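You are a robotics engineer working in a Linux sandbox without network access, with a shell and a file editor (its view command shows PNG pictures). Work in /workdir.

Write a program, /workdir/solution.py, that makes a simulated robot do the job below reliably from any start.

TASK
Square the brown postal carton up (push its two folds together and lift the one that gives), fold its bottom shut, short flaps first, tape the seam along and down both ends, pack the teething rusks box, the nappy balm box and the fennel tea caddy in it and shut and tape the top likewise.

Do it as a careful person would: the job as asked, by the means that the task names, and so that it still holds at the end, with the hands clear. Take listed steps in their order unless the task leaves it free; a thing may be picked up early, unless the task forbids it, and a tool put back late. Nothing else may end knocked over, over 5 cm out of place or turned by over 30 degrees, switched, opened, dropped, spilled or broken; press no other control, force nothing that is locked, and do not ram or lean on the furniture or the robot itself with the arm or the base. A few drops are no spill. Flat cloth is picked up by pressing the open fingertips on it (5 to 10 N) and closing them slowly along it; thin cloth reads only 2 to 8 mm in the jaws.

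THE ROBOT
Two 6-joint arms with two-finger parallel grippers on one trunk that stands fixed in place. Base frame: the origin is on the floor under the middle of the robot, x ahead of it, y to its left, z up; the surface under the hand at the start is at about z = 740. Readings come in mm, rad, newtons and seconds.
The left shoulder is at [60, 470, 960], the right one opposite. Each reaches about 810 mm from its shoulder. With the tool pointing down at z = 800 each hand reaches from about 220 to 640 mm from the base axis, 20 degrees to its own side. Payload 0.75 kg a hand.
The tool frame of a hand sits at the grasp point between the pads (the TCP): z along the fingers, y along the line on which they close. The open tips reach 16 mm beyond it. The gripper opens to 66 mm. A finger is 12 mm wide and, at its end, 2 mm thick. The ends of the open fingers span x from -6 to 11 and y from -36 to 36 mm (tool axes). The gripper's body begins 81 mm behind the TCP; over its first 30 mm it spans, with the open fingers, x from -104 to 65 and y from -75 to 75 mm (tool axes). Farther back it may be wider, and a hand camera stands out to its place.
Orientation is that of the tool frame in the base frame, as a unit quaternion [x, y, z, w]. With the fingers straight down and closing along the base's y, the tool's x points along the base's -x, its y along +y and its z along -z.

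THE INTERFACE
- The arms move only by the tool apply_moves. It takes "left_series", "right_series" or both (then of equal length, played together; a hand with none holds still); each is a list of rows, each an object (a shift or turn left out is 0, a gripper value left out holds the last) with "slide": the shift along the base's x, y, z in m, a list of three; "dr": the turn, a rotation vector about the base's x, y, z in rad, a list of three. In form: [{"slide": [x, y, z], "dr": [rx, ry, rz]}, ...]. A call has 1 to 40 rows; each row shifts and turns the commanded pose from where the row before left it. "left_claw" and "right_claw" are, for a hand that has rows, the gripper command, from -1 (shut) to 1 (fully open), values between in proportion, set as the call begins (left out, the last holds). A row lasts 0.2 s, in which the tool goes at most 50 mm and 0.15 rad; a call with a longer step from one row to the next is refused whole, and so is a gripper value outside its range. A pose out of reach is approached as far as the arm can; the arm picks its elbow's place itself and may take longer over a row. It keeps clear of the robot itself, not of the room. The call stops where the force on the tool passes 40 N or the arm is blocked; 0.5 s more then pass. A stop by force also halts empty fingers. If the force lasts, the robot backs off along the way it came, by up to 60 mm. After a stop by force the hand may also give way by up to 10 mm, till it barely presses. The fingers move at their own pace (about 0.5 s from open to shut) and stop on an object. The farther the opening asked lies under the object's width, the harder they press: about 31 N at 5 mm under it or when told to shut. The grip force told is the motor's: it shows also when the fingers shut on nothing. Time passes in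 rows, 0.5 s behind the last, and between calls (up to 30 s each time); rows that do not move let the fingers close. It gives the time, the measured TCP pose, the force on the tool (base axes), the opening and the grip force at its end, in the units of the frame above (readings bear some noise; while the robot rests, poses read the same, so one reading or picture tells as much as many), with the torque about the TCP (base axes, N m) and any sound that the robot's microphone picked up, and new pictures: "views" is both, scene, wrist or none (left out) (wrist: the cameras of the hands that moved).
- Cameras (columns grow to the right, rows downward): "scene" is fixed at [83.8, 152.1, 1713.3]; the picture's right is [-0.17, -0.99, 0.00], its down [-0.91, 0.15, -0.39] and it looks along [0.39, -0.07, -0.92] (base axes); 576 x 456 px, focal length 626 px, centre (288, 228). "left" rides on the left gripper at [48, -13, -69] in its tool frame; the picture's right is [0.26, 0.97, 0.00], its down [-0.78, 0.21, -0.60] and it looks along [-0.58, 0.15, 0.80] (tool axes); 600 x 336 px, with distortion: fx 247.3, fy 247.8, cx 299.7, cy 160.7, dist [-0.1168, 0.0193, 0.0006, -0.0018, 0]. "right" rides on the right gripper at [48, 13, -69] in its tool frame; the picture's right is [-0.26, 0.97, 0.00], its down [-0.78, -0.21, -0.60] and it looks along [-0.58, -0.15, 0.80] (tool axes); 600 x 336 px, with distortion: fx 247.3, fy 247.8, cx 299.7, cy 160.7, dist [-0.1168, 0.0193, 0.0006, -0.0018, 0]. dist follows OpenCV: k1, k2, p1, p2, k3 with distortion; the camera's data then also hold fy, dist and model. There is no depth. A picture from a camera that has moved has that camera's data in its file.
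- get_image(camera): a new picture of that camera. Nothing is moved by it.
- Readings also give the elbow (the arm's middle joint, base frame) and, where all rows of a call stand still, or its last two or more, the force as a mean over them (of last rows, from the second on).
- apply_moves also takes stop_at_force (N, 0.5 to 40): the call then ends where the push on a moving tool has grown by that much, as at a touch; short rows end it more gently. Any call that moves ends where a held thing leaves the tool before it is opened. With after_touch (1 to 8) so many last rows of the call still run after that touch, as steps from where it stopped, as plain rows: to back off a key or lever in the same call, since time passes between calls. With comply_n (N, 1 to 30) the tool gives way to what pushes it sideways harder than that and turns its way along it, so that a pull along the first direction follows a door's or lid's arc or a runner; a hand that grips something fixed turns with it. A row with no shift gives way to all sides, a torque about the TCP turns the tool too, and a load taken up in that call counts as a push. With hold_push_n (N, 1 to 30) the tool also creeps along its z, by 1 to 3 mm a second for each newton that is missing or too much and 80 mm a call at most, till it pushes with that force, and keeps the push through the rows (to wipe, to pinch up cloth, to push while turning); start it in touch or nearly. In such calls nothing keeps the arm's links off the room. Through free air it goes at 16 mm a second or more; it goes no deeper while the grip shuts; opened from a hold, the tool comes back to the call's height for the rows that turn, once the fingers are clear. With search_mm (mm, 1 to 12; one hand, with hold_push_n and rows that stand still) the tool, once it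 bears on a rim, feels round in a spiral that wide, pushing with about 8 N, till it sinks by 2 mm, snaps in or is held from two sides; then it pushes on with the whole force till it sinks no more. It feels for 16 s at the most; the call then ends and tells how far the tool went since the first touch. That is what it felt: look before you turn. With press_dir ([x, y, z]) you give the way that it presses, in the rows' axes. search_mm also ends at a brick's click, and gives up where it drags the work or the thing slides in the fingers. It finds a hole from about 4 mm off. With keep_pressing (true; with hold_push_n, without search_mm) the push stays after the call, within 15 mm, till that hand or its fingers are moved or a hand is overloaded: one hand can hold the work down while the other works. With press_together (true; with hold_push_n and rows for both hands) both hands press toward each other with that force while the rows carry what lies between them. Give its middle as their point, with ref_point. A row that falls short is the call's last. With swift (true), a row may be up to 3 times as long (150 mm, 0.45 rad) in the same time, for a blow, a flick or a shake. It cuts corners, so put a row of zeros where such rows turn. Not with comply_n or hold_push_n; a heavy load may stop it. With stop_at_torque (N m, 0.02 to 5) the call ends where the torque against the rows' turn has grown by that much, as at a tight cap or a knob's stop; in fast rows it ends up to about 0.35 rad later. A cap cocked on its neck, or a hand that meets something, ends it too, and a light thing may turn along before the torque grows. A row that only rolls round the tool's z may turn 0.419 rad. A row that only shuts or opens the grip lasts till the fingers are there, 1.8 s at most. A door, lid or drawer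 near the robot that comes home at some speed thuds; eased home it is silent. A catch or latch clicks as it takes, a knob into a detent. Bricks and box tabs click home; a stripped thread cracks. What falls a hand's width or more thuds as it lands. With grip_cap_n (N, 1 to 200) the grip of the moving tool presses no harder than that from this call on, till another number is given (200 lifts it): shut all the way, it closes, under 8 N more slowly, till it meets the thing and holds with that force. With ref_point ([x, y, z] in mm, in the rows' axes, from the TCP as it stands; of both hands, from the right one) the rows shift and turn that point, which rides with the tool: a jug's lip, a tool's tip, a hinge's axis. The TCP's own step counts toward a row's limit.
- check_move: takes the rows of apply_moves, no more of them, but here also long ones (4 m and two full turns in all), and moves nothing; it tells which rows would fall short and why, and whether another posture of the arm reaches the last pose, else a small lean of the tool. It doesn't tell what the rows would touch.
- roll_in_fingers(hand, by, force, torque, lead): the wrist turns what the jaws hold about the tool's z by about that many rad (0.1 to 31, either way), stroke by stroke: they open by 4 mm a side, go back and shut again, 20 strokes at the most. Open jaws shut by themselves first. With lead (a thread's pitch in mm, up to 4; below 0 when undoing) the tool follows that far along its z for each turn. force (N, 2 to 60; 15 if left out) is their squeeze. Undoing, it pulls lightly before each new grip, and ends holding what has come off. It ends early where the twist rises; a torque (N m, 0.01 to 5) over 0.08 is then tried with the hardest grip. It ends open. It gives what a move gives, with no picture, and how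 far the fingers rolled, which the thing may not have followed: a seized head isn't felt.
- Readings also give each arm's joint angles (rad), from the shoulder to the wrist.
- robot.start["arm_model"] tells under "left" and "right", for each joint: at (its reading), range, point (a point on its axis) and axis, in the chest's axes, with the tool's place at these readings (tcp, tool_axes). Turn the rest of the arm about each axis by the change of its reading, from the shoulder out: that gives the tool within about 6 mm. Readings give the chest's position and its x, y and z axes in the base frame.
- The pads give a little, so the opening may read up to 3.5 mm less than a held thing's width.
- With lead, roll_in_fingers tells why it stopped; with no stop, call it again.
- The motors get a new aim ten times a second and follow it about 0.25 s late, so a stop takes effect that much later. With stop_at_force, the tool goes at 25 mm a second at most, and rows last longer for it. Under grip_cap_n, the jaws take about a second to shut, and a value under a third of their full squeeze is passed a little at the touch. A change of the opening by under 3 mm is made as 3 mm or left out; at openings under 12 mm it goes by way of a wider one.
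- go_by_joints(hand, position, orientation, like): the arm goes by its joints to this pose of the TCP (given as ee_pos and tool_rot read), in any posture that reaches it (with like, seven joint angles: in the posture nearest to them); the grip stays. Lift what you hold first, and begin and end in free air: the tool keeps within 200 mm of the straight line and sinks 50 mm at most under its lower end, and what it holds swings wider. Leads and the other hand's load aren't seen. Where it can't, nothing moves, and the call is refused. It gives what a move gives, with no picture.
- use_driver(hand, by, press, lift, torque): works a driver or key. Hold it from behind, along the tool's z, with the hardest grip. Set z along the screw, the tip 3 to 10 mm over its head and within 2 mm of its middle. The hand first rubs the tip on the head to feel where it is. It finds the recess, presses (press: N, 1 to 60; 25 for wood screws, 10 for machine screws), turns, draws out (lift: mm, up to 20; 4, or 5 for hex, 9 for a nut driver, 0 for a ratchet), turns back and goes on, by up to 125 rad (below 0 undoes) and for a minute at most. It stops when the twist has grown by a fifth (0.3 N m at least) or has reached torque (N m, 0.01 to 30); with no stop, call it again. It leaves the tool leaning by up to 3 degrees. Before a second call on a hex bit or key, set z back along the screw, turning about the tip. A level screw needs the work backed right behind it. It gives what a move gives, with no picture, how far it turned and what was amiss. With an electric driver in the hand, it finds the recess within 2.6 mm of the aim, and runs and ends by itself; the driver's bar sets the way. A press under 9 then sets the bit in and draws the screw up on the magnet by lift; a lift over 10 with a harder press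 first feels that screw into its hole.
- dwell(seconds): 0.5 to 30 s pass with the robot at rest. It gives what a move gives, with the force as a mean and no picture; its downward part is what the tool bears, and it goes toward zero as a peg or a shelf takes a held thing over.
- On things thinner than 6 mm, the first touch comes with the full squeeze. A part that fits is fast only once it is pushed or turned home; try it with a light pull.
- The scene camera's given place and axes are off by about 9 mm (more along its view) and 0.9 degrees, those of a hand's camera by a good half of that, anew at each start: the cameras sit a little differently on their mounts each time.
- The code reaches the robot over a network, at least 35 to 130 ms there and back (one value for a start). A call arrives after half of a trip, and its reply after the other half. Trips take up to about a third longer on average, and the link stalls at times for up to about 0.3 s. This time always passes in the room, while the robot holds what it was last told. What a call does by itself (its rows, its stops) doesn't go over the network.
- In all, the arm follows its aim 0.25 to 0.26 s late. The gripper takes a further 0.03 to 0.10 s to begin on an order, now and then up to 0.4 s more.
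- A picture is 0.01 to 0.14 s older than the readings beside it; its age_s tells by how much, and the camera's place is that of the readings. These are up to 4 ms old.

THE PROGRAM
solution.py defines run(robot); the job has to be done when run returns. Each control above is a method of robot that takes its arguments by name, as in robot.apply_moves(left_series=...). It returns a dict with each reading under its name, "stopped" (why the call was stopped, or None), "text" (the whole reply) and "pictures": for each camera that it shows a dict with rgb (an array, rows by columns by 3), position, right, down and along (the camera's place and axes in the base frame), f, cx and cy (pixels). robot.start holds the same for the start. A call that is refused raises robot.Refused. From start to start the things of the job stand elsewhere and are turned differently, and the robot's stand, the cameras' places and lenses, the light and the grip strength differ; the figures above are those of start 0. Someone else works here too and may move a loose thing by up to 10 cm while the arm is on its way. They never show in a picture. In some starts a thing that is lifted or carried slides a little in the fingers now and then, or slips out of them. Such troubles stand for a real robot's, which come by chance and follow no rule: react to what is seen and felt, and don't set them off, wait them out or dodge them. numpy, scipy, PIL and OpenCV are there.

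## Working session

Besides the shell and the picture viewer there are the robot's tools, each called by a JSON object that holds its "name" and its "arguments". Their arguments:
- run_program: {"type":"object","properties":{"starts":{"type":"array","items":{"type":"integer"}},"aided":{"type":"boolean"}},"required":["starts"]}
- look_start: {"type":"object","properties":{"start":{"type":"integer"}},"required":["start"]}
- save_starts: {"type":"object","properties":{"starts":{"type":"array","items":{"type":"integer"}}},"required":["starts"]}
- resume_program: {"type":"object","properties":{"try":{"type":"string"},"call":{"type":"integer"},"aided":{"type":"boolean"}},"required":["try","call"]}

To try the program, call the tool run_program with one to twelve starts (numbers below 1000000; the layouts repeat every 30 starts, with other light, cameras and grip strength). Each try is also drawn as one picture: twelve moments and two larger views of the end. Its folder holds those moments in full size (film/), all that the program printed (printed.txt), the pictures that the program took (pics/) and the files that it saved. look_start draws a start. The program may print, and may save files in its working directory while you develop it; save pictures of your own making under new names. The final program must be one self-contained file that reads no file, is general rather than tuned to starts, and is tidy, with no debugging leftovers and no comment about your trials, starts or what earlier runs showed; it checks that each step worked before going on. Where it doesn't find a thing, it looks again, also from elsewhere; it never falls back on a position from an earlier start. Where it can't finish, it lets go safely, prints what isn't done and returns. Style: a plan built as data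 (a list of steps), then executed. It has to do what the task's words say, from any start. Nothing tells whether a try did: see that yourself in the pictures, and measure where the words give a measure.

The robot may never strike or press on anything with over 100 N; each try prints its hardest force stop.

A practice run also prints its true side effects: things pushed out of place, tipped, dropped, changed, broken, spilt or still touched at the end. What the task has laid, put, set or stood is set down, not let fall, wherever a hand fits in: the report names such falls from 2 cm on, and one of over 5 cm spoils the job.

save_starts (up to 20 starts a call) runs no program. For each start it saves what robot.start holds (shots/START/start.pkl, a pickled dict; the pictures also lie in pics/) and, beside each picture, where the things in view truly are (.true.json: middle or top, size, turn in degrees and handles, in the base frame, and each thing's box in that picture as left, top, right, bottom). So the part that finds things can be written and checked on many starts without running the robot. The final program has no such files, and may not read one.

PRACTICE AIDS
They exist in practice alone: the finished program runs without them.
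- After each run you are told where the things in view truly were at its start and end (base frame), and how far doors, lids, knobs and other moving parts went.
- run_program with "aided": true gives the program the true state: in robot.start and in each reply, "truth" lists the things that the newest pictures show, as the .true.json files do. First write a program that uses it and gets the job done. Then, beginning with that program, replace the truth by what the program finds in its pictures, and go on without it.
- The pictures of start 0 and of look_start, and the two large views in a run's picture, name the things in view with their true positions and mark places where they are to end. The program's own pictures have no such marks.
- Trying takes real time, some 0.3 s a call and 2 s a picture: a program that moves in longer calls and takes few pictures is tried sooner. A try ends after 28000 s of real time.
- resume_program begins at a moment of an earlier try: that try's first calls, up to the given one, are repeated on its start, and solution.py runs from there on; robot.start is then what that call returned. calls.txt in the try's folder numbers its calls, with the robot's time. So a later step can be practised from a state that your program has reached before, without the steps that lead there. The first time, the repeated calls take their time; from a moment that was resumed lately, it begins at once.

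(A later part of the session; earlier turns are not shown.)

View /workdir/pics/a.png

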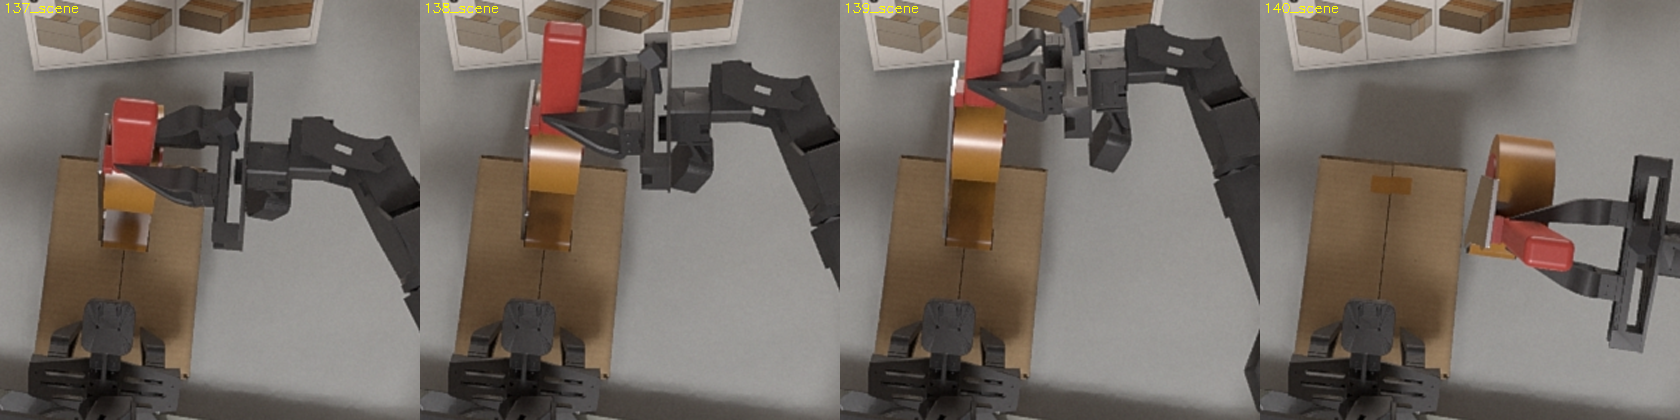

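```bash
cd /workdir; ls; ls runs | tail -5; wc -l dev/*.py; cat dev/lib1.py
```

```text
__pycache__
dev
pics
runs
shots
solution.py
start0
046_start5
047_start5
048_start5
049_start5
050_start5
    1 dev/cfg.py
   27 dev/dry.py
    8 dev/e1.py
   26 dev/e2.py
   28 dev/e3.py
   37 dev/e4.py
   25 dev/e5.py
   32 dev/fitj.py
   24 dev/fitk.py
   63 dev/fo.py
   38 dev/fo_old.py
   16 dev/gaps.py
   36 dev/geo.py
   22 dev/gun.py
  119 dev/lib0.py
  145 dev/lib1.py
   10 dev/m.py
   12 dev/plot.py
   16 dev/sheet.py
   44 dev/sq.py
   23 dev/st.py
   18 dev/tp.py
  770 total
import numpy as np, cv2, json, time, pickle
from scipy.spatial.transform import Rotation as Rot
np.set_printoptions(precision=1, suppress=True, linewidth=200)
A = lambda *v: np.array(v, float)
def unit(v):
    v = np.asarray(v, float); return v / np.linalg.norm(v)
def rot(axis, deg): return Rot.from_rotvec(unit(axis) * np.radians(deg)).as_matrix()
X, Y, Z = np.eye(3)
DOWN = np.diag([-1., 1., -1.])
def frame(z, y):
    z = unit(z); y = unit(np.asarray(y, float) - z * np.dot(y, z)); return np.column_stack([np.cross(y, z), y, z])
def framex(z, x):
    z = unit(z); x = unit(np.asarray(x, float) - z * np.dot(x, z)); return np.column_stack([x, np.cross(z, x), z])
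def rv(R): return Rot.from_matrix(R).as_rotvec()
def RV(v): return Rot.from_rotvec(v).as_matrix()
def Ry(a): c, s = np.cos(a), np.sin(a); return np.array([[c, 0, s], [0, 1, 0], [-s, 0, c]])
def Rz(a): c, s = np.cos(a), np.sin(a); return np.array([[c, -s, 0], [s, c, 0], [0, 0, 1]])
sind = lambda a: np.sin(np.radians(a)); cosd = lambda a: np.cos(np.radians(a))
SG = {'left': -1, 'right': 1}
LIM = np.array([[-3.05, 3.05], [-1.81, 1.22], [0.035, 3.1], [-3.05, 3.05], [-1.83, 2.19], [-3.05, 3.05]])
def fk(h, q, full=False):
    s = SG[h]; S = A(60, -470 * s, 960); R1 = Rz(s * q[0])
    E = S + R1 @ Ry(q[1]) @ A(59.55, 0, 300); R3 = R1 @ Ry(q[1] + q[2]); W = E + R3 @ A(0, 0, 300)
    R4 = R3 @ Rz(s * q[3]); R = R4 @ Ry(q[4]) @ Rz(s * q[5]); p = W + R @ A(0, 0, 199.7)
    if not full: return p, R
    ax = [s * Z, R1[:, 1], R1[:, 1], s * R3[:, 2], R4[:, 1], s * R[:, 2]]; pt = [S, S, E, W, W, W]
    J = np.array([np.r_[np.cross(a, p - o) / 1000, a] for a, o in zip(ax, pt)]).T
    return p, R, J, E, W
def ik(h, p, R, near=None):
    s = SG[h]; d = np.asarray(p) - R @ A(0, 0, 199.7) - A(60, -470 * s, 960)
    q1 = np.arctan2(d[1], d[0]); r = np.hypot(d[0], d[1]); D = np.hypot(r, d[2]); a, b = 305.85, 300.
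    c = (D * D - a * a - b * b) / (2 * a * b)
    if abs(c) > 1: return None
    e = np.arccos(c); t = np.arctan2(r, d[2]) - np.arctan2(b * np.sin(e), a + b * c)
    q2 = t - 0.196; q3 = e + 0.196
    M = (Rz(q1) @ Ry(q2 + q3)).T @ R
    q5 = np.arccos(np.clip(M[2, 2], -1, 1)); q4 = np.arctan2(M[1, 2], M[0, 2]); q6 = np.arctan2(M[2, 1], -M[2, 0])
    sols = [A(s * q1, q2, q3, s * q4, q5, s * q6), A(s * q1, q2, q3, s * (q4 + np.pi), -q5, s * (q6 + np.pi))]
    ref = np.zeros(6) if near is None else near
    for q in sols: q[[3, 5]] = ref[[3, 5]] + (q[[3, 5]] - ref[[3, 5]] + np.pi) % (2 * np.pi) - np.pi
    return min(sols, key=lambda q: np.abs(q - ref)[3:].sum())
LOG = []
def log(*a):
    with open('log.txt', 'a') as f: f.write(' '.join(' '.join(str(x) for x in a).split()).replace('[ ', '[') + '\n')
LAG = np.radians([0.16, 0.55, 0.38, 0.17, 0.14, 0.15])
STIFF = A(80, 220, 180, 20, 40, 15)
def sag(h, q):
    p, R, J, E, W = fk(h, q, True); S = A(60, -470 * SG[h], 960)
    g = lambda c, o, j: np.cross(c - o, Z) @ J[3:, j] / 1000
    return np.radians([0, 1.1 * g(E, S, 1) + 1.2 * g(W, S, 1) + 0.5 * g(p, S, 1), 0.4 * g(W, E, 2) + 1.2 * g(p, E, 2), 2.2 * g(p, W, 3), 1.2 * g(p, W, 4), 0])
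def load(h, q, F, at=np.zeros(3)):
    p, R, J = fk(h, q, True)[:3]; return J.T @ np.r_[F, np.cross(R @ at, F) / 1000] / STIFF
class Bot:
    def __init__(s, robot):
        s.r = robot; s.last = robot.start; s.n = 0; s.cmd = {}; s.aim = {}; s.way = {}; s.F = {}; s.carry = {h: np.zeros(3) for h in SG}
        s.com = {h: np.zeros(3) for h in SG}; s.pt = {h: np.zeros(3) for h in SG}; s.mem = {}
        for h in SG:
            s.cmd[h] = s.pose(h); s.way[h] = np.zeros(6); s.F[h] = np.zeros(3); s.aim[h] = s.servo(h, ik(h, *s.pose(h), s.q(h)))
        if 'STATE' in globals(): s.__dict__.update(pickle.loads(STATE))
        s.keep()
    def keep(s):
        with open('states.pkl', 'ab') as f: pickle.dump({'bot': pickle.dumps({k: getattr(s, k) for k in ('cmd', 'aim', 'way', 'F', 'carry', 'com', 'pt', 'mem')}), **{k: v for k, v in s.last.items() if k not in ('pictures', 'text')}}, f)
    def pose(s, h):
        return np.array(s.last[h + '_ee_pos'], float), Rot.from_quat(s.last[h + '_tool_rot']).as_matrix()
    def q(s, h): return np.delete(A(*s.last[h + '_joint angles']), 2)
    def servo(s, h, q): return fk(h, q + sag(h, q) + LAG * s.way[h] + load(h, q, s.carry[h], s.com[h]))
    def sync(s, h, gain=0.7):
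        (p, R), (pc, Rc), (pa, Ra) = s.pose(h), s.cmd[h], s.aim[h]
        s.aim[h] = (pa + gain * (p - pc), RV(gain * rv(R @ Rc.T)) @ Ra)
    def go(s, left=None, right=None, v=30., w=0.11, tail=0, tag='', free='', fr=3., **kw):
        T = {h: t for h, t in (('left', left), ('right', right)) if t is not None}
        T = {h: (t if isinstance(t, list) else [t]) for h, t in T.items()}
        rows = {h: [] for h in T}; cm = {h: [] for h in T}; start = dict(s.cmd); Fs = dict(s.F)
        for k in range(max(len(t) for t in T.values())):
            d = {}; P0 = dict(s.cmd); F0 = dict(s.F)
            for h in T:
                p0, R0 = s.cmd[h]
                p1, R1, *F = T[h][min(k, len(T[h]) - 1)]; s.F[h] = np.array(F[0], float) if F else np.zeros(3)
                p1 = p0 if p1 is None else np.array(p1, float); R1 = R0 if R1 is None else R1
                d[h] = (p1 - p0, rv(R1 @ R0.T)); s.cmd[h] = (p1, R1)
            n = int(np.ceil(max(max(np.linalg.norm(a) / v, np.linalg.norm(b) / w, np.linalg.norm(s.F[h] - F0[h]) / fr, 1) for h, (a, b) in d.items())))
            for h in T:
                cm[h] += [(P0[h][0] + d[h][0] * i / n, RV(d[h][1] * i / n) @ P0[h][1], F0[h] + (s.F[h] - F0[h]) * i / n) for i in range(1, n + 1)]
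        for h in T:
            q = ik(h, *start[h], s.q(h)); bad = False
            if q is None: q = s.q(h)
            qt = q + load(h, q, Fs[h], s.pt[h])
            for p, R, F in cm[h] + cm[h][-1:] * tail:
                q1 = ik(h, p, R, q)
                if q1 is None: log('!! reach', tag, h, p); raise RuntimeError('reach ' + tag)
                if not bad and ((q1 < LIM[:, 0]).any() or (q1 > LIM[:, 1]).any() or np.abs(q1 - q).max() > 0.5): log('!! joints', tag, h, p, np.degrees(q), np.degrees(q1)); bad = True
                q = q1; q1 = q + load(h, q, F, s.pt[h]); s.way[h] = np.clip(s.way[h] + (q1 - qt) / np.radians(0.15), -1, 1); qt = q1
                pa, Ra = s.servo(h, qt)
                dp, dr = pa - s.aim[h][0], rv(Ra @ s.aim[h][1].T)
                dp = np.round(dp * min(1, 49 / (np.linalg.norm(dp) + 1e-9)), 1); dr = np.round(dr * min(1, 0.147 / (np.linalg.norm(dr) + 1e-9)), 3)
                s.aim[h] = (s.aim[h][0] + dp, RV(dr) @ s.aim[h][1])
                rows[h].append({'slide': list(np.round(dp / 1000, 4)), 'dr': list(dr)})
        n = len(rows[h]); views = kw.pop('views', None)
        for i in range(0, n, 40):
            k2 = dict(kw)
            if views and i + 40 >= n: k2['views'] = views
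            if hasattr(type(s.r), 'dry'): s.r.dry(s, T, cm); s.n += 1; continue
            s.last = s.r.apply_moves(**{h + '_series': rows[h][i:i + 40] for h in T}, **k2); s.n += 1
            if s.last['stopped']: log('STOP', s.last['stopped']); break
        for k in s.last:
            if not any(w in k for w in ('left', 'right', 'chest', 'text', 'time_s', 'stopped', 'truth', 'pictures', 'stops')) or 'short' in k: log('  >>', k, s.last[k])
        for h in T:
            s.show(h, tag)
            if not s.last['stopped'] and h[0] in free: s.sync(h)
        if s.last['stopped']:
            for h in SG: s.aim[h] = s.cmd[h] = s.pose(h); s.F[h] = np.zeros(3)
        s.keep(); return s.last
    def show(s, h, tag=''):
        p, R = s.pose(h)
        if not getattr(s, 'quiet', 0): log(s.n, tag, h[0], p.round().astype(int), 'e', p - s.cmd[h][0], '%.1f' % np.degrees(np.linalg.norm(rv(R @ s.cmd[h][1].T))), 'F', A(*s.last[h + '_force']).round().astype(int), *(('w', s.last[h + '_grip_width'], 'q', np.degrees(s.q(h)).round().astype(int)) if getattr(s, 'more', 0) else ()))
    def truth(s): return {t['name'].replace('brown postal carton', 'c'): t for t in s.last['truth']}
    def carton(s):
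        T = s.truth(); P, Q, D, E = [], [], [], []
        for k, sg in (('c left wall', 0), ('c right wall', 0), ('c back wall', 1)):
            if k in T: s.th = 180 - T[k]['now'] if sg else T[k]['now']
        th = getattr(s, 'th', 90); d = A(cosd(th), 0, sind(th))
        mid = dict(front=-86.75 * d, back=86.75 * d, left=-121.75 * X, right=121.75 * X); ax = dict(front=-X, back=X, left=d, right=-d); s.flaps = {}
        for k, t in T.items():
            w = k.split()
            if k == 'c': P.append(mid['front']); Q.append(t['centre'])
            elif w[0] == 'c' and w[-1] == 'wall': P.append(mid[w[1]]); Q.append(t['centre'])
            elif w[0] == 'c' and w[-1] == 'flap':
                e = 1 if w[2] == 'top' else -1; s.flaps[w[1][0] + w[2][0]] = t['now']
                P.append(mid[w[1]] + e * Y * (47 if w[1] in ('left', 'right') else 50.5)); Q.append(t['pivot']); D.append(-e * ax[w[1]] * 60); E.append(A(*t['axis']) * 60)
        if len(P) < 2 or not D: return None
        P, Q = np.array(P), np.array(Q); R = Rot.align_vectors(np.r_[Q - Q.mean(0), E], np.r_[P - P.mean(0), D])[0].as_matrix()
        return Q.mean(0) - R @ P.mean(0), R
    def state(s):
        c = s.carton()
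        if c is None: return log('    carton unseen')
        G, R = c; k = np.argmax(np.abs(R[2])); up = R[:, k] * np.sign(R[2, k])
        log('    carton', G.round().astype(int), 'yaw %.1f' % np.degrees(np.arctan2(R[1, 0], R[0, 0])), 'up', '-+'[int(R[2, k] > 0)] + 'uvw'[k], np.degrees(up[:2]), 'th %.0f' % s.th, ' '.join('%s:%.0f' % kv for kv in sorted(s.flaps.items()) if abs(kv[1]) > 1.5))
def look(hand, eye, target, up=Z):
    sg = 1 if hand == 'right' else -1
    C = np.column_stack([A(-0.26 * sg, 0.97, 0), A(-0.78, -0.21 * sg, -0.6), A(-0.58, -0.15 * sg, 0.8)])
    u, _, vt = np.linalg.svd(C); C = u @ vt
    al = unit(np.asarray(target, float) - eye); dn = unit(-np.asarray(up, float) + al * np.dot(up, al))
    R = np.column_stack([np.cross(dn, al), dn, al]) @ C.T
    return np.asarray(eye, float) - R @ A(48, 13 * sg, -69), R
def tip(p, R, *F): return (np.asarray(p, float) - R @ A(0, 0, 16), R, *F)
```

```bash
cd /workdir; cat dev/gun.py dev/fo.py dev/tp.py dev/m.py
```

```text
ROLLER = A(142.5, -51.5, 0); GRIP = A(-44, -17.5, 2); GRIP_R = rot(Y, -12) @ DOWN
def gunR(nose, pitch): return rot(np.cross(Z, nose), pitch) @ np.column_stack([nose, Z, np.cross(nose, Z)])
def gunat(p, Rg, *F): return (p + Rg @ (GRIP - ROLLER), Rg @ GRIP_R, *F)
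def slerp(R0, R1, t): return RV(rv(R1 @ R0.T) * t) @ R0
def raise_path(p, Rg):
    R1 = gunR(Rg[:, 0], 70); W = []
    for t in np.linspace(0, 1, 13):
        R = slerp(Rg, R1, t); c = R[2, 2]
        W.append(gunat(A(p[0], p[1], 740 + 29 * c + 12 * np.sqrt(1 - c * c) + max(0, 0.6 - c) * 150) - Rg[:, 0] * 110 * t, R))
    return W
def pick_gun(b, g):
    Rg = rot(Z, g['yaw']); p = A(*g['centre']) + Rg @ ROLLER
    b.go(right=gunat(p + 130 * Z, Rg), right_claw=.6, free='r', tail=1)
    b.go(right=gunat(p + 45 * Z, Rg), free='r', v=20, tail=1)
    b.go(right=gunat(p, Rg), v=10, tail=1)
    b.go(right=gunat(p, Rg), right_claw=-1, tail=4)
    W = raise_path(p, Rg)
    for k in (1, 5, 9): b.go(right=W[k:k + 4], v=12, w=.06, tail=1); gunerr(b)
    return p, Rg
def gunerr(b):
    g = b.truth().get('red tape gun'); p, R = b.pose('right'); Rg = R @ GRIP_R.T
    if g: log('   gun', Rg.T @ (A(*g['centre']) - p) + GRIP, 'h', Rg.T @ (A(*g['handles'][0]) - p) + GRIP - A(-93.7, -17.5, 0), g['yaw'], g['tilt'], g['foot_top_z'], 'w', b.last['right_grip_width'], [(k, t['centre']) for k, t in b.truth().items() if 'tape' in k and 'gun' not in k])
HAND = (('left', 1), ('right', -1))
def upright(b, ref=X):
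    G, R = b.carton(); n = unit(R[:, 0] * A(1, 1, 0)); n = n * np.sign(n @ ref); return G, np.column_stack([n, np.cross(Z, n), Z])
def site(b, ref=X):
    G, K = upright(b, ref); H = G + 47 * Z
    return lambda p, R, *F: tip(H + K @ p, K @ R, *[K @ f for f in F])
def pair(b, f, W, **kw): return b.go(**{h: [f(s, *w) for w in W] for h, s in HAND}, **kw)
def spread(b, top=34):
    at = site(b, Y)
    def f(s, a, up=0, F=0):
        Q = rot(X, -s * a); R = Q @ rot(Y, 15 if s > 0 else -52) @ framex(-Z, s * X)
        return at(A(0 if s > 0 else -30, s * 86.75, 3.5) + Q @ A(0, 0, 66) - up * R[:, 2], R, -F * Z)
    pair(b, f, [(0, 110), (0, 55)], left_claw=.2, right_claw=.2, free='lr', tail=1)
    pair(b, f, [(0, 0)], v=10, tail=1, free='lr')
    pair(b, f, [(0, 0)], left_claw=-1, right_claw=-1, tail=3, views='scene'); b.state()
    pair(b, f, [(a, 0, 4) for a in np.linspace(0, top, 5)], v=10, w=.06, tail=2, views='scene'); b.state()
    pair(b, f, [(a, 0, 0) for a in np.linspace(top, .57 * (top - 10), 4)], v=10, w=.06, tail=1); b.state()
    pair(b, f, [(a, 0) for a in [.57 * (top - 10)]], left_claw=.2, right_claw=.2, tail=2); b.state()
    pair(b, f, [(.57 * (top - 10), 60), (0, 120)], v=20, tail=1, free='lr', views='scene'); b.state()
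def shorts(b, top=155):
    at = site(b, Y)
    def f(s, a, off=0, F=0):
        t = np.interp(a, [0, 70, 100, 150], [40, 30, 22, 0]); r = np.interp(a, [90, 150], [66, 60]); N = A(s * cosd(a), 0, sind(a))
        return at(A(s * (121.75 - r * sind(a)), 0, r * cosd(a)) + N * (off + 2 + 6 * abs(cosd(a + t))), rot(Y, s * t) @ framex(-Z, -s * X), -F * N)
    up = lambda s, z: at(A(s * 150, 0, z), rot(Y, s * 30) @ framex(-Z, -s * X))
    pair(b, lambda s: at(A(s * 190, 0, 190), rot(Y, s * 20) @ framex(-Z, Y)), [()], left_claw=.8, right_claw=.8, free='lr')
    pair(b, up, [(150,)], free='lr')
    pair(b, f, [(0, 30), (0, 12)], v=15, free='lr', tail=1)
    for As in ([0, 15, 30], [45, 60, 75], [90, 105, 120], [130, 140], [top]):
        pair(b, f, [(a, 0, min(a / 25, 4)) for a in As], v=6, tail=1, views='scene'); b.state()
    b.r.dwell(seconds=15)
    pair(b, f, [(a,) for a in (140, 125, 110, 95, 80)], v=8, tail=1, views='scene'); b.state()
    pair(b, up, [(150,)], free='lr', views='scene'); b.state()
def yaw(b, E=A(425, -65, 0), psi=3, a=15):
    G, K = upright(b, Y); H = G + 47 * Z; E = A(*E[:2], H[2]); d = psi - np.degrees(np.arctan2(K[1, 0], K[0, 0]))
    def f(s, t, up=0):
        Q = rot(X, -s * a); R = Q @ rot(Y, 3 if s > 0 else -45) @ framex(-Z, -X); M = rot(Z, d * t) @ K
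        return tip(H + (E - H) * t + M @ (A(0 if s > 0 else -25, s * 86.75, 3.5) + Q @ A(0, 0, 66) - up * R[:, 2]), M @ R)
    b.go(right=(A(400, -200, 1120), DOWN))
    pair(b, f, [(0, 62)], left_claw=.2, right_claw=.2, free='lr', tail=1)
    pair(b, f, [(0, 0)], v=10, tail=1, free='lr')
    pair(b, f, [(0, 0)], left_claw=-1, right_claw=-1, tail=3); b.state()
    pair(b, f, [(t,) for t in np.linspace(0, 1, 10)], v=12, w=.08, tail=2); b.state()
    pair(b, f, [(1,)], left_claw=.2, right_claw=.2, tail=2); b.state()
    pair(b, f, [(1, 50)], v=20, tail=1, free='lr', views='scene'); b.state()
def longs(b):
    at = site(b)
    def f(s, a, off=0, F=0):
        t = np.interp(a, [-15, 40, 90], [55, 42, 35]); r = np.interp(a, [40, 90], [68, 56]); N = A(0, s * cosd(a), sind(a))
        return at(A(0, s * (86.75 - r * sind(a)), 3.5 + r * cosd(a)) + N * (off + 2 + 6 * abs(cosd(a + t))), rot(X, -s * t) @ framex(-Z, -s * Y), -F * N)
    up = lambda s, l, z: at(A(0, s * l, z), rot(X, -s * 40) @ framex(-Z, -s * Y))
    pair(b, up, [(170, 130)], left_claw=.8, right_claw=.8, free='lr')
    pair(b, f, [(-15, 35), (-15, 12)], v=15, free='lr', tail=1)
    for As in ([-15, 0, 15, 30], [45, 60, 75], [90]):
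        pair(b, f, [(a, 0, np.interp(a, [-15, 30, 90], [0, 3, 8])) for a in As], v=6, tail=1, views='scene'); b.state()
    b.r.dwell(seconds=10)
    pair(b, f, [(a,) for a in (80, 65, 50, 40)], v=8, tail=1); b.state()
    pair(b, up, [(150, 150)], free='lr', views='scene'); b.state()
def hold(b, n=-75):
    at = site(b); R = rot(Y, -38) @ DOWN
    b.go(left=[at(A(n, 120, 150), rot(Y, -20) @ DOWN), at(A(n, 0, 80), R)], left_claw=1, free='l', tail=1)
    b.go(left=at(A(n, 0, 55), R), free='l', tail=1, v=10)
    b.go(left=at(A(n, 0, 9), R, -14 * Z), v=5, tail=2, views='scene'); b.state()
class Gun:
    def __init__(s, b):
        s.b = b; G, s.K = upright(b); s.H = G + 52.25 * Z; s.m = b.mem.setdefault('gun', dict(l=0., r=np.zeros(3), n=0.))
        b.carry['right'] = 3.5 * Z; b.com['right'] = GRIP_R.T @ (A(20, 0, 0) - GRIP); b.pt['right'] = GRIP_R.T @ (ROLLER - GRIP)
    def at(s, n, z, p, F=(0, 0), l=0):
        return gunat(s.H + s.K @ A(n + s.m['n'], l + s.m['l'], z), RV(s.m['r']) @ gunR(s.K[:, 0], p), s.K @ A(F[0], 0, F[1]))
    def true(s):
        b = s.b; g = b.truth().get('red tape gun'); p, R = b.pose('right'); Rg = R @ GRIP_R.T; k = s.K.T @ (p + Rg @ (ROLLER - GRIP) - s.H)
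        if not g: return k, k, Rg
        c = A(*g['centre']); d = A(*g['handles'][0]) - c; z = Rg[:, 2] * A(1, 1, 0); z = unit(z) * sind(g['tilt']) + Z * cosd(g['tilt'])
        Rt = Rot.align_vectors([d, z * 60], [A(-93.7, -17.5, 0), Z * 60])[0].as_matrix()
        return k, s.K.T @ (c + Rt @ ROLLER - s.H), Rt
    def go(s, *W, gain=.7, **kw):
        b = s.b; kw.setdefault('v', 4); kw.setdefault('tail', 2); b.quiet = 1; b.go(right=[s.at(*w) for w in W], views='scene', **kw); b.quiet = 0
        k, t, Rt = s.true(); w = W[-1]; e = np.cross(Rt[:, 2], -s.K[:, 1])
        s.m['l'] -= gain * (t[1] - (w[4] if len(w) > 4 else 0)); s.m['r'] = s.m['r'] + gain * e
        Rg = b.pose('right')[1] @ GRIP_R.T; pit = lambda R: np.degrees(np.arctan2(-R[2, 0], R[:, 0] @ s.K[:, 0]))
        log(b.n, w, 'kin', k, '%.0f' % pit(Rg), 'true', t, '%.0f' % pit(Rt), 'ax', np.degrees(s.K.T @ e)[::2], 'F', A(*b.last['right_force']).round().astype(int), 'T', b.last['right_ft_torque'][1])
def run(robot):
    b = Bot(robot); g = Gun(b)
    for F in (0, 1, 2, 3, 4, 5, 6, 7, 8, 9):
        g.go((144, -62, 75, (-F, 0)), gain=.3)
        if b.last.get('heard'): break
    for z, F in ((-52, F), (-42, F - 2), (-32, F - 3), (-22, F - 4), (-12, F - 4), (-2, F - 4)): g.go((144, z, 75, (-F, 0)), gain=.3)
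    g.go((140, 8, 72, (-3, -2)), (134, 12, 68, (-2, -4)), gain=.3)
    for n, F in ((115, 4), (95, 3), (75, 2), (55, 1), (35, 0)): g.go((n, 12, 60, (-2, -F)), gain=.3)
    g.go((35, 20, 60)); g.go((35, 20, 75)); g.go((35, 20, 90)); g.go((35, 20, 105)); g.go((35, 20, 120))
    g.go((35, 60, 90), (35, 60, 70, (0, 0), -120), v=12, gain=0)
```

```bash
cd /workdir; cat dev/sq.py dev/st.py
```

```text
def tipat(b, h): p, R = b.pose(h); return p + 16 * R[:, 2]
def lean(t, w): return framex(-Z * cosd(t) + w * sind(t), np.cross(Z, w) * np.sign(w[1]))
def square(b, top=120):
    c = b.truth()['c']; C = A(*c['centre'][:2], 740); u = A(cosd(c['yaw']), sind(c['yaw']), 0); v = np.cross(Z, u)
    RL = lambda t: lean(t, u); RR = lambda t: lean(t, -u)
    Rl, Rr = RL(16), RR(22); L = C - 122 * u; P = C + 292 * u
    b.go(left=tip(L - 8 * u + 90 * Z, Rl), right=tip(P + 8 * u + 90 * Z, Rr), free='lr', tail=1)
    b.go(left=tip(L - 8 * u + 20 * Z, Rl), right=tip(P + 8 * u + 20 * Z, Rr), free='lr', v=15, tail=1)
    b.go(left=tip(L - 8 * u - 6 * Z, Rl), right=tip(P + 8 * u - 6 * Z, Rr), v=5, tail=2)
    zl, zr = [tipat(b, h)[2] - 740 for h in ('left', 'right')]
    pl = tipat(b, 'left'); pr = P + (zr + 7.5) * Z
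    b.go(left=tip(pl, Rl, -8 * Z), right=tip(pr + 10 * u, Rr), v=4, tail=1)
    b.go(right=tip(pr + 6 * u, Rr), v=2, tail=1, free='r')
    b.go(right=tip(pr - 11 * u, Rr), v=2, tail=1)
    b.go(left=tip(pl, Rl, 2 * u - 10 * Z), right=tip(pr - 9 * u, Rr, -4 * u), v=2, fr=1, tail=1); b.state()
    pr = pr + u * ((tipat(b, 'right') - pr) @ u)
    arc = lambda th: pr + 170 * (u * (cosd(th) - 1) + Z * (sind(th) - sind(2)))
    b.go(left=[tip(pl, Rl, 3 * u - 10 * Z), tip(pl, Rl, 6 * u - 12 * Z)], right=[tip(arc(10), RR(28), -6 * u), tip(arc(10), RR(28), -13 * u)], v=5, tail=2); b.state()
    for th, F, sh, tl, tr, dz in [(16, 10, 0, 16, 28, 0), (24, 6, 0, 16, 28, 0), (35, 4, 0, 16, 30, 0), (48, 3, 0, 16, 30, 1), (60, 3, 0, 16, 30, 2), (60, 3, 80, 16, 30, 2), (72, 2, 80, 30, 30, 3), (85, 2, 80, 40, 30, 4)]:
        d = unit((240 + 170 * cosd(th)) * u + 170 * sind(th) * Z)
        b.go(right=tip(arc(th) + sh * u - dz * Z, RR(tr), -F * d), left=tip(pl + sh * u + (0 if th < 55 else 7) * Z, RL(tl), F * u / 2 - (F * Z if th < 55 else 0)), v=6, views='scene' if th in (60, 85) else None, tag=str(th)); b.state()
    zt = tipat(b, 'right')[2] - arc(85)[2]
    b.go(left=[tip(pl + 60 * u + 15 * Z, RL(40)), tip(pl + 20 * u + 70 * Z, RL(45)), tip(pl - 80 * u + 200 * Z, RL(45))], v=15, free='l'); b.state()
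    b.go(right=[tip(arc(th) + sh * u + (zt - dz) * Z, RR(30)) for th, dz in [(90, 5), (97, 5), (105, 4), (113, 3), (120, 1), (127, 0), (132, 0)]], v=6, tail=2); b.state()
    for k in range(2): b.r.dwell(seconds=30)
    b.go(right=[tip(arc(th) + sh * u + (zt - dz) * Z, RR(30)) for th, dz in [(125, 0), (115, 1), (105, 2), (97, 2), (91, 1)]], v=6); b.state()
    b.go(right=tip(arc(90) + (sh + 20) * u + 40 * Z, RR(30)), v=6, free='r', views='scene'); b.state()
def hands(G, R, half, tilt, F, yawl=0, yawr=0):
    """G, R: clamp centre and frame (x = left-to-right axis, y = finger line)."""
    n, f = R[:, 0], R[:, 1]
    return tip(G - half * n, rot(f, tilt + yawl) @ frame(n, f), F * n), tip(G + half * n, rot(f, -tilt + yawr) @ frame(-n, -f), -F * n)
def both(b, W, **kw): return b.go(left=[w[0] for w in W], right=[w[1] for w in W], **kw)
def stand(b):
    T = b.truth(); c = T['c']; th = T['c left wall']['now']; u = A(cosd(c['yaw']), sind(c['yaw']), 0); v = np.cross(Z, u); R = np.column_stack([u, v, Z])
    G = A(*c['centre'][:2], 740) + 120 * (u * cosd(th) + Z * sind(th))
    both(b, [hands(G + 120 * Z, R, 165, 35, 0), hands(G, R, 140, 25, 0)], left_claw=.6, right_claw=.6, free='lr', tail=1)
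    both(b, [hands(G, R, 124, 25, 0), hands(G, R, 124, 25, 12)], v=4, fr=1, tail=1); b.state()
    both(b, [hands(G + 30 * Z, R, 124, 20, 12), hands(G + 90 * Z, R, 124, 0, 12)], v=10, views='scene'); b.state()
    E = A(G[0], G[1], 740 + 136.5) + 35 * v; R2 = rot(u, -90) @ R
    both(b, [hands(G + 90 * Z + 35 * v * k / 6, rot(u, -15 * k) @ R, 124, 0, 12) for k in range(1, 7)], views='scene'); b.state()
    both(b, [hands(E + 20 * Z, R2, 124, 0, 12)], v=10); b.state()
    both(b, [hands(E - 2 * Z, R2, 124, 0, 12)], v=4); b.state()
    both(b, [hands(E, R2, 124, 0, 0), hands(E, R2, 140, 0, 0)], v=5, fr=1); b.state()
    both(b, [hands(E + 40 * Z, R2, 165, 0, 0), hands(E + 180 * Z, R2, 200, 0, 0)], free='lr', views='scene'); b.state()
def pinch(G, Rc, s, al=10, h=58, depth=14, back=0):
    R = Rc @ rot(X, -al) @ frame(Y, -X)
    return G + Rc @ A(122 * s, -133 + depth, h) - back * R[:, 2], R
def stand(b, E=A(355, -20, 0), E2=A(420, -50, 0)):
    G, R = b.carton(); G = G + 58 * cosd(b.th) * R[:, 0]; b.state()
    two = lambda W, **kw: b.go(left=[pinch(*w[:2], -1, back=w[2]) for w in W], right=[pinch(*w[:2], 1, back=w[2]) for w in W], **kw)
    two([(G + 120 * Z, R, 60), (G + 10 * Z, R, 60)], left_claw=.3, right_claw=.3, free='lr', tail=1)
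    two([(G, R, 45)], free='lr', tail=1, v=10)
    two([(G, R, 0)], v=8, tail=1, views='both'); b.state()
    two([(G, R, 0)], left_claw=-1, right_claw=-1, tail=4, free=''); b.state()
    def mid(t):
        a = 90 * t; P = G + (E - G) * t; P[2] = 740 + 136.5 * sind(a) + 88.5 * cosd(a) + 20
        return P, slerp(R, rot(Z, -90), t) @ rot(X, -a), 0
    two([mid(t) for t in np.linspace(0, .5, 5)], v=12, w=.06, tail=1, views='scene'); b.state()
    two([mid(t) for t in np.linspace(.6, 1, 5)], v=12, w=.06, tail=1, views='scene'); b.state()
    P, R1, _ = mid(1); P = P - 17 * Z
    two([(P, R1, 0)], v=4, tail=1); b.state()
    b.go(right=pinch(P, R1, 1), right_claw=.2, tail=3); b.state()
    b.go(right=[pinch(P, R1, 1, back=45), (A(330, -330, 1060), DOWN)], v=15, tail=1, views='scene'); b.state()
    for t0 in (0, .5):
        b.go(left=[pinch(P + (E2 - E) * min(1, 2 * t), rot(Z, 90 * t) @ R1, -1) for t in t0 + np.linspace(.1, .5, 5)], v=10, w=.06, tail=1, views='scene'); b.state()
    b.go(left=(None, None), left_claw=.2, tail=3); b.state()
    b.go(left=[pinch(P + E2 - E, rot(Z, 90) @ R1, -1, back=45), (A(300, 300, 1060), DOWN)], v=15, tail=1, views='scene'); b.state()
```

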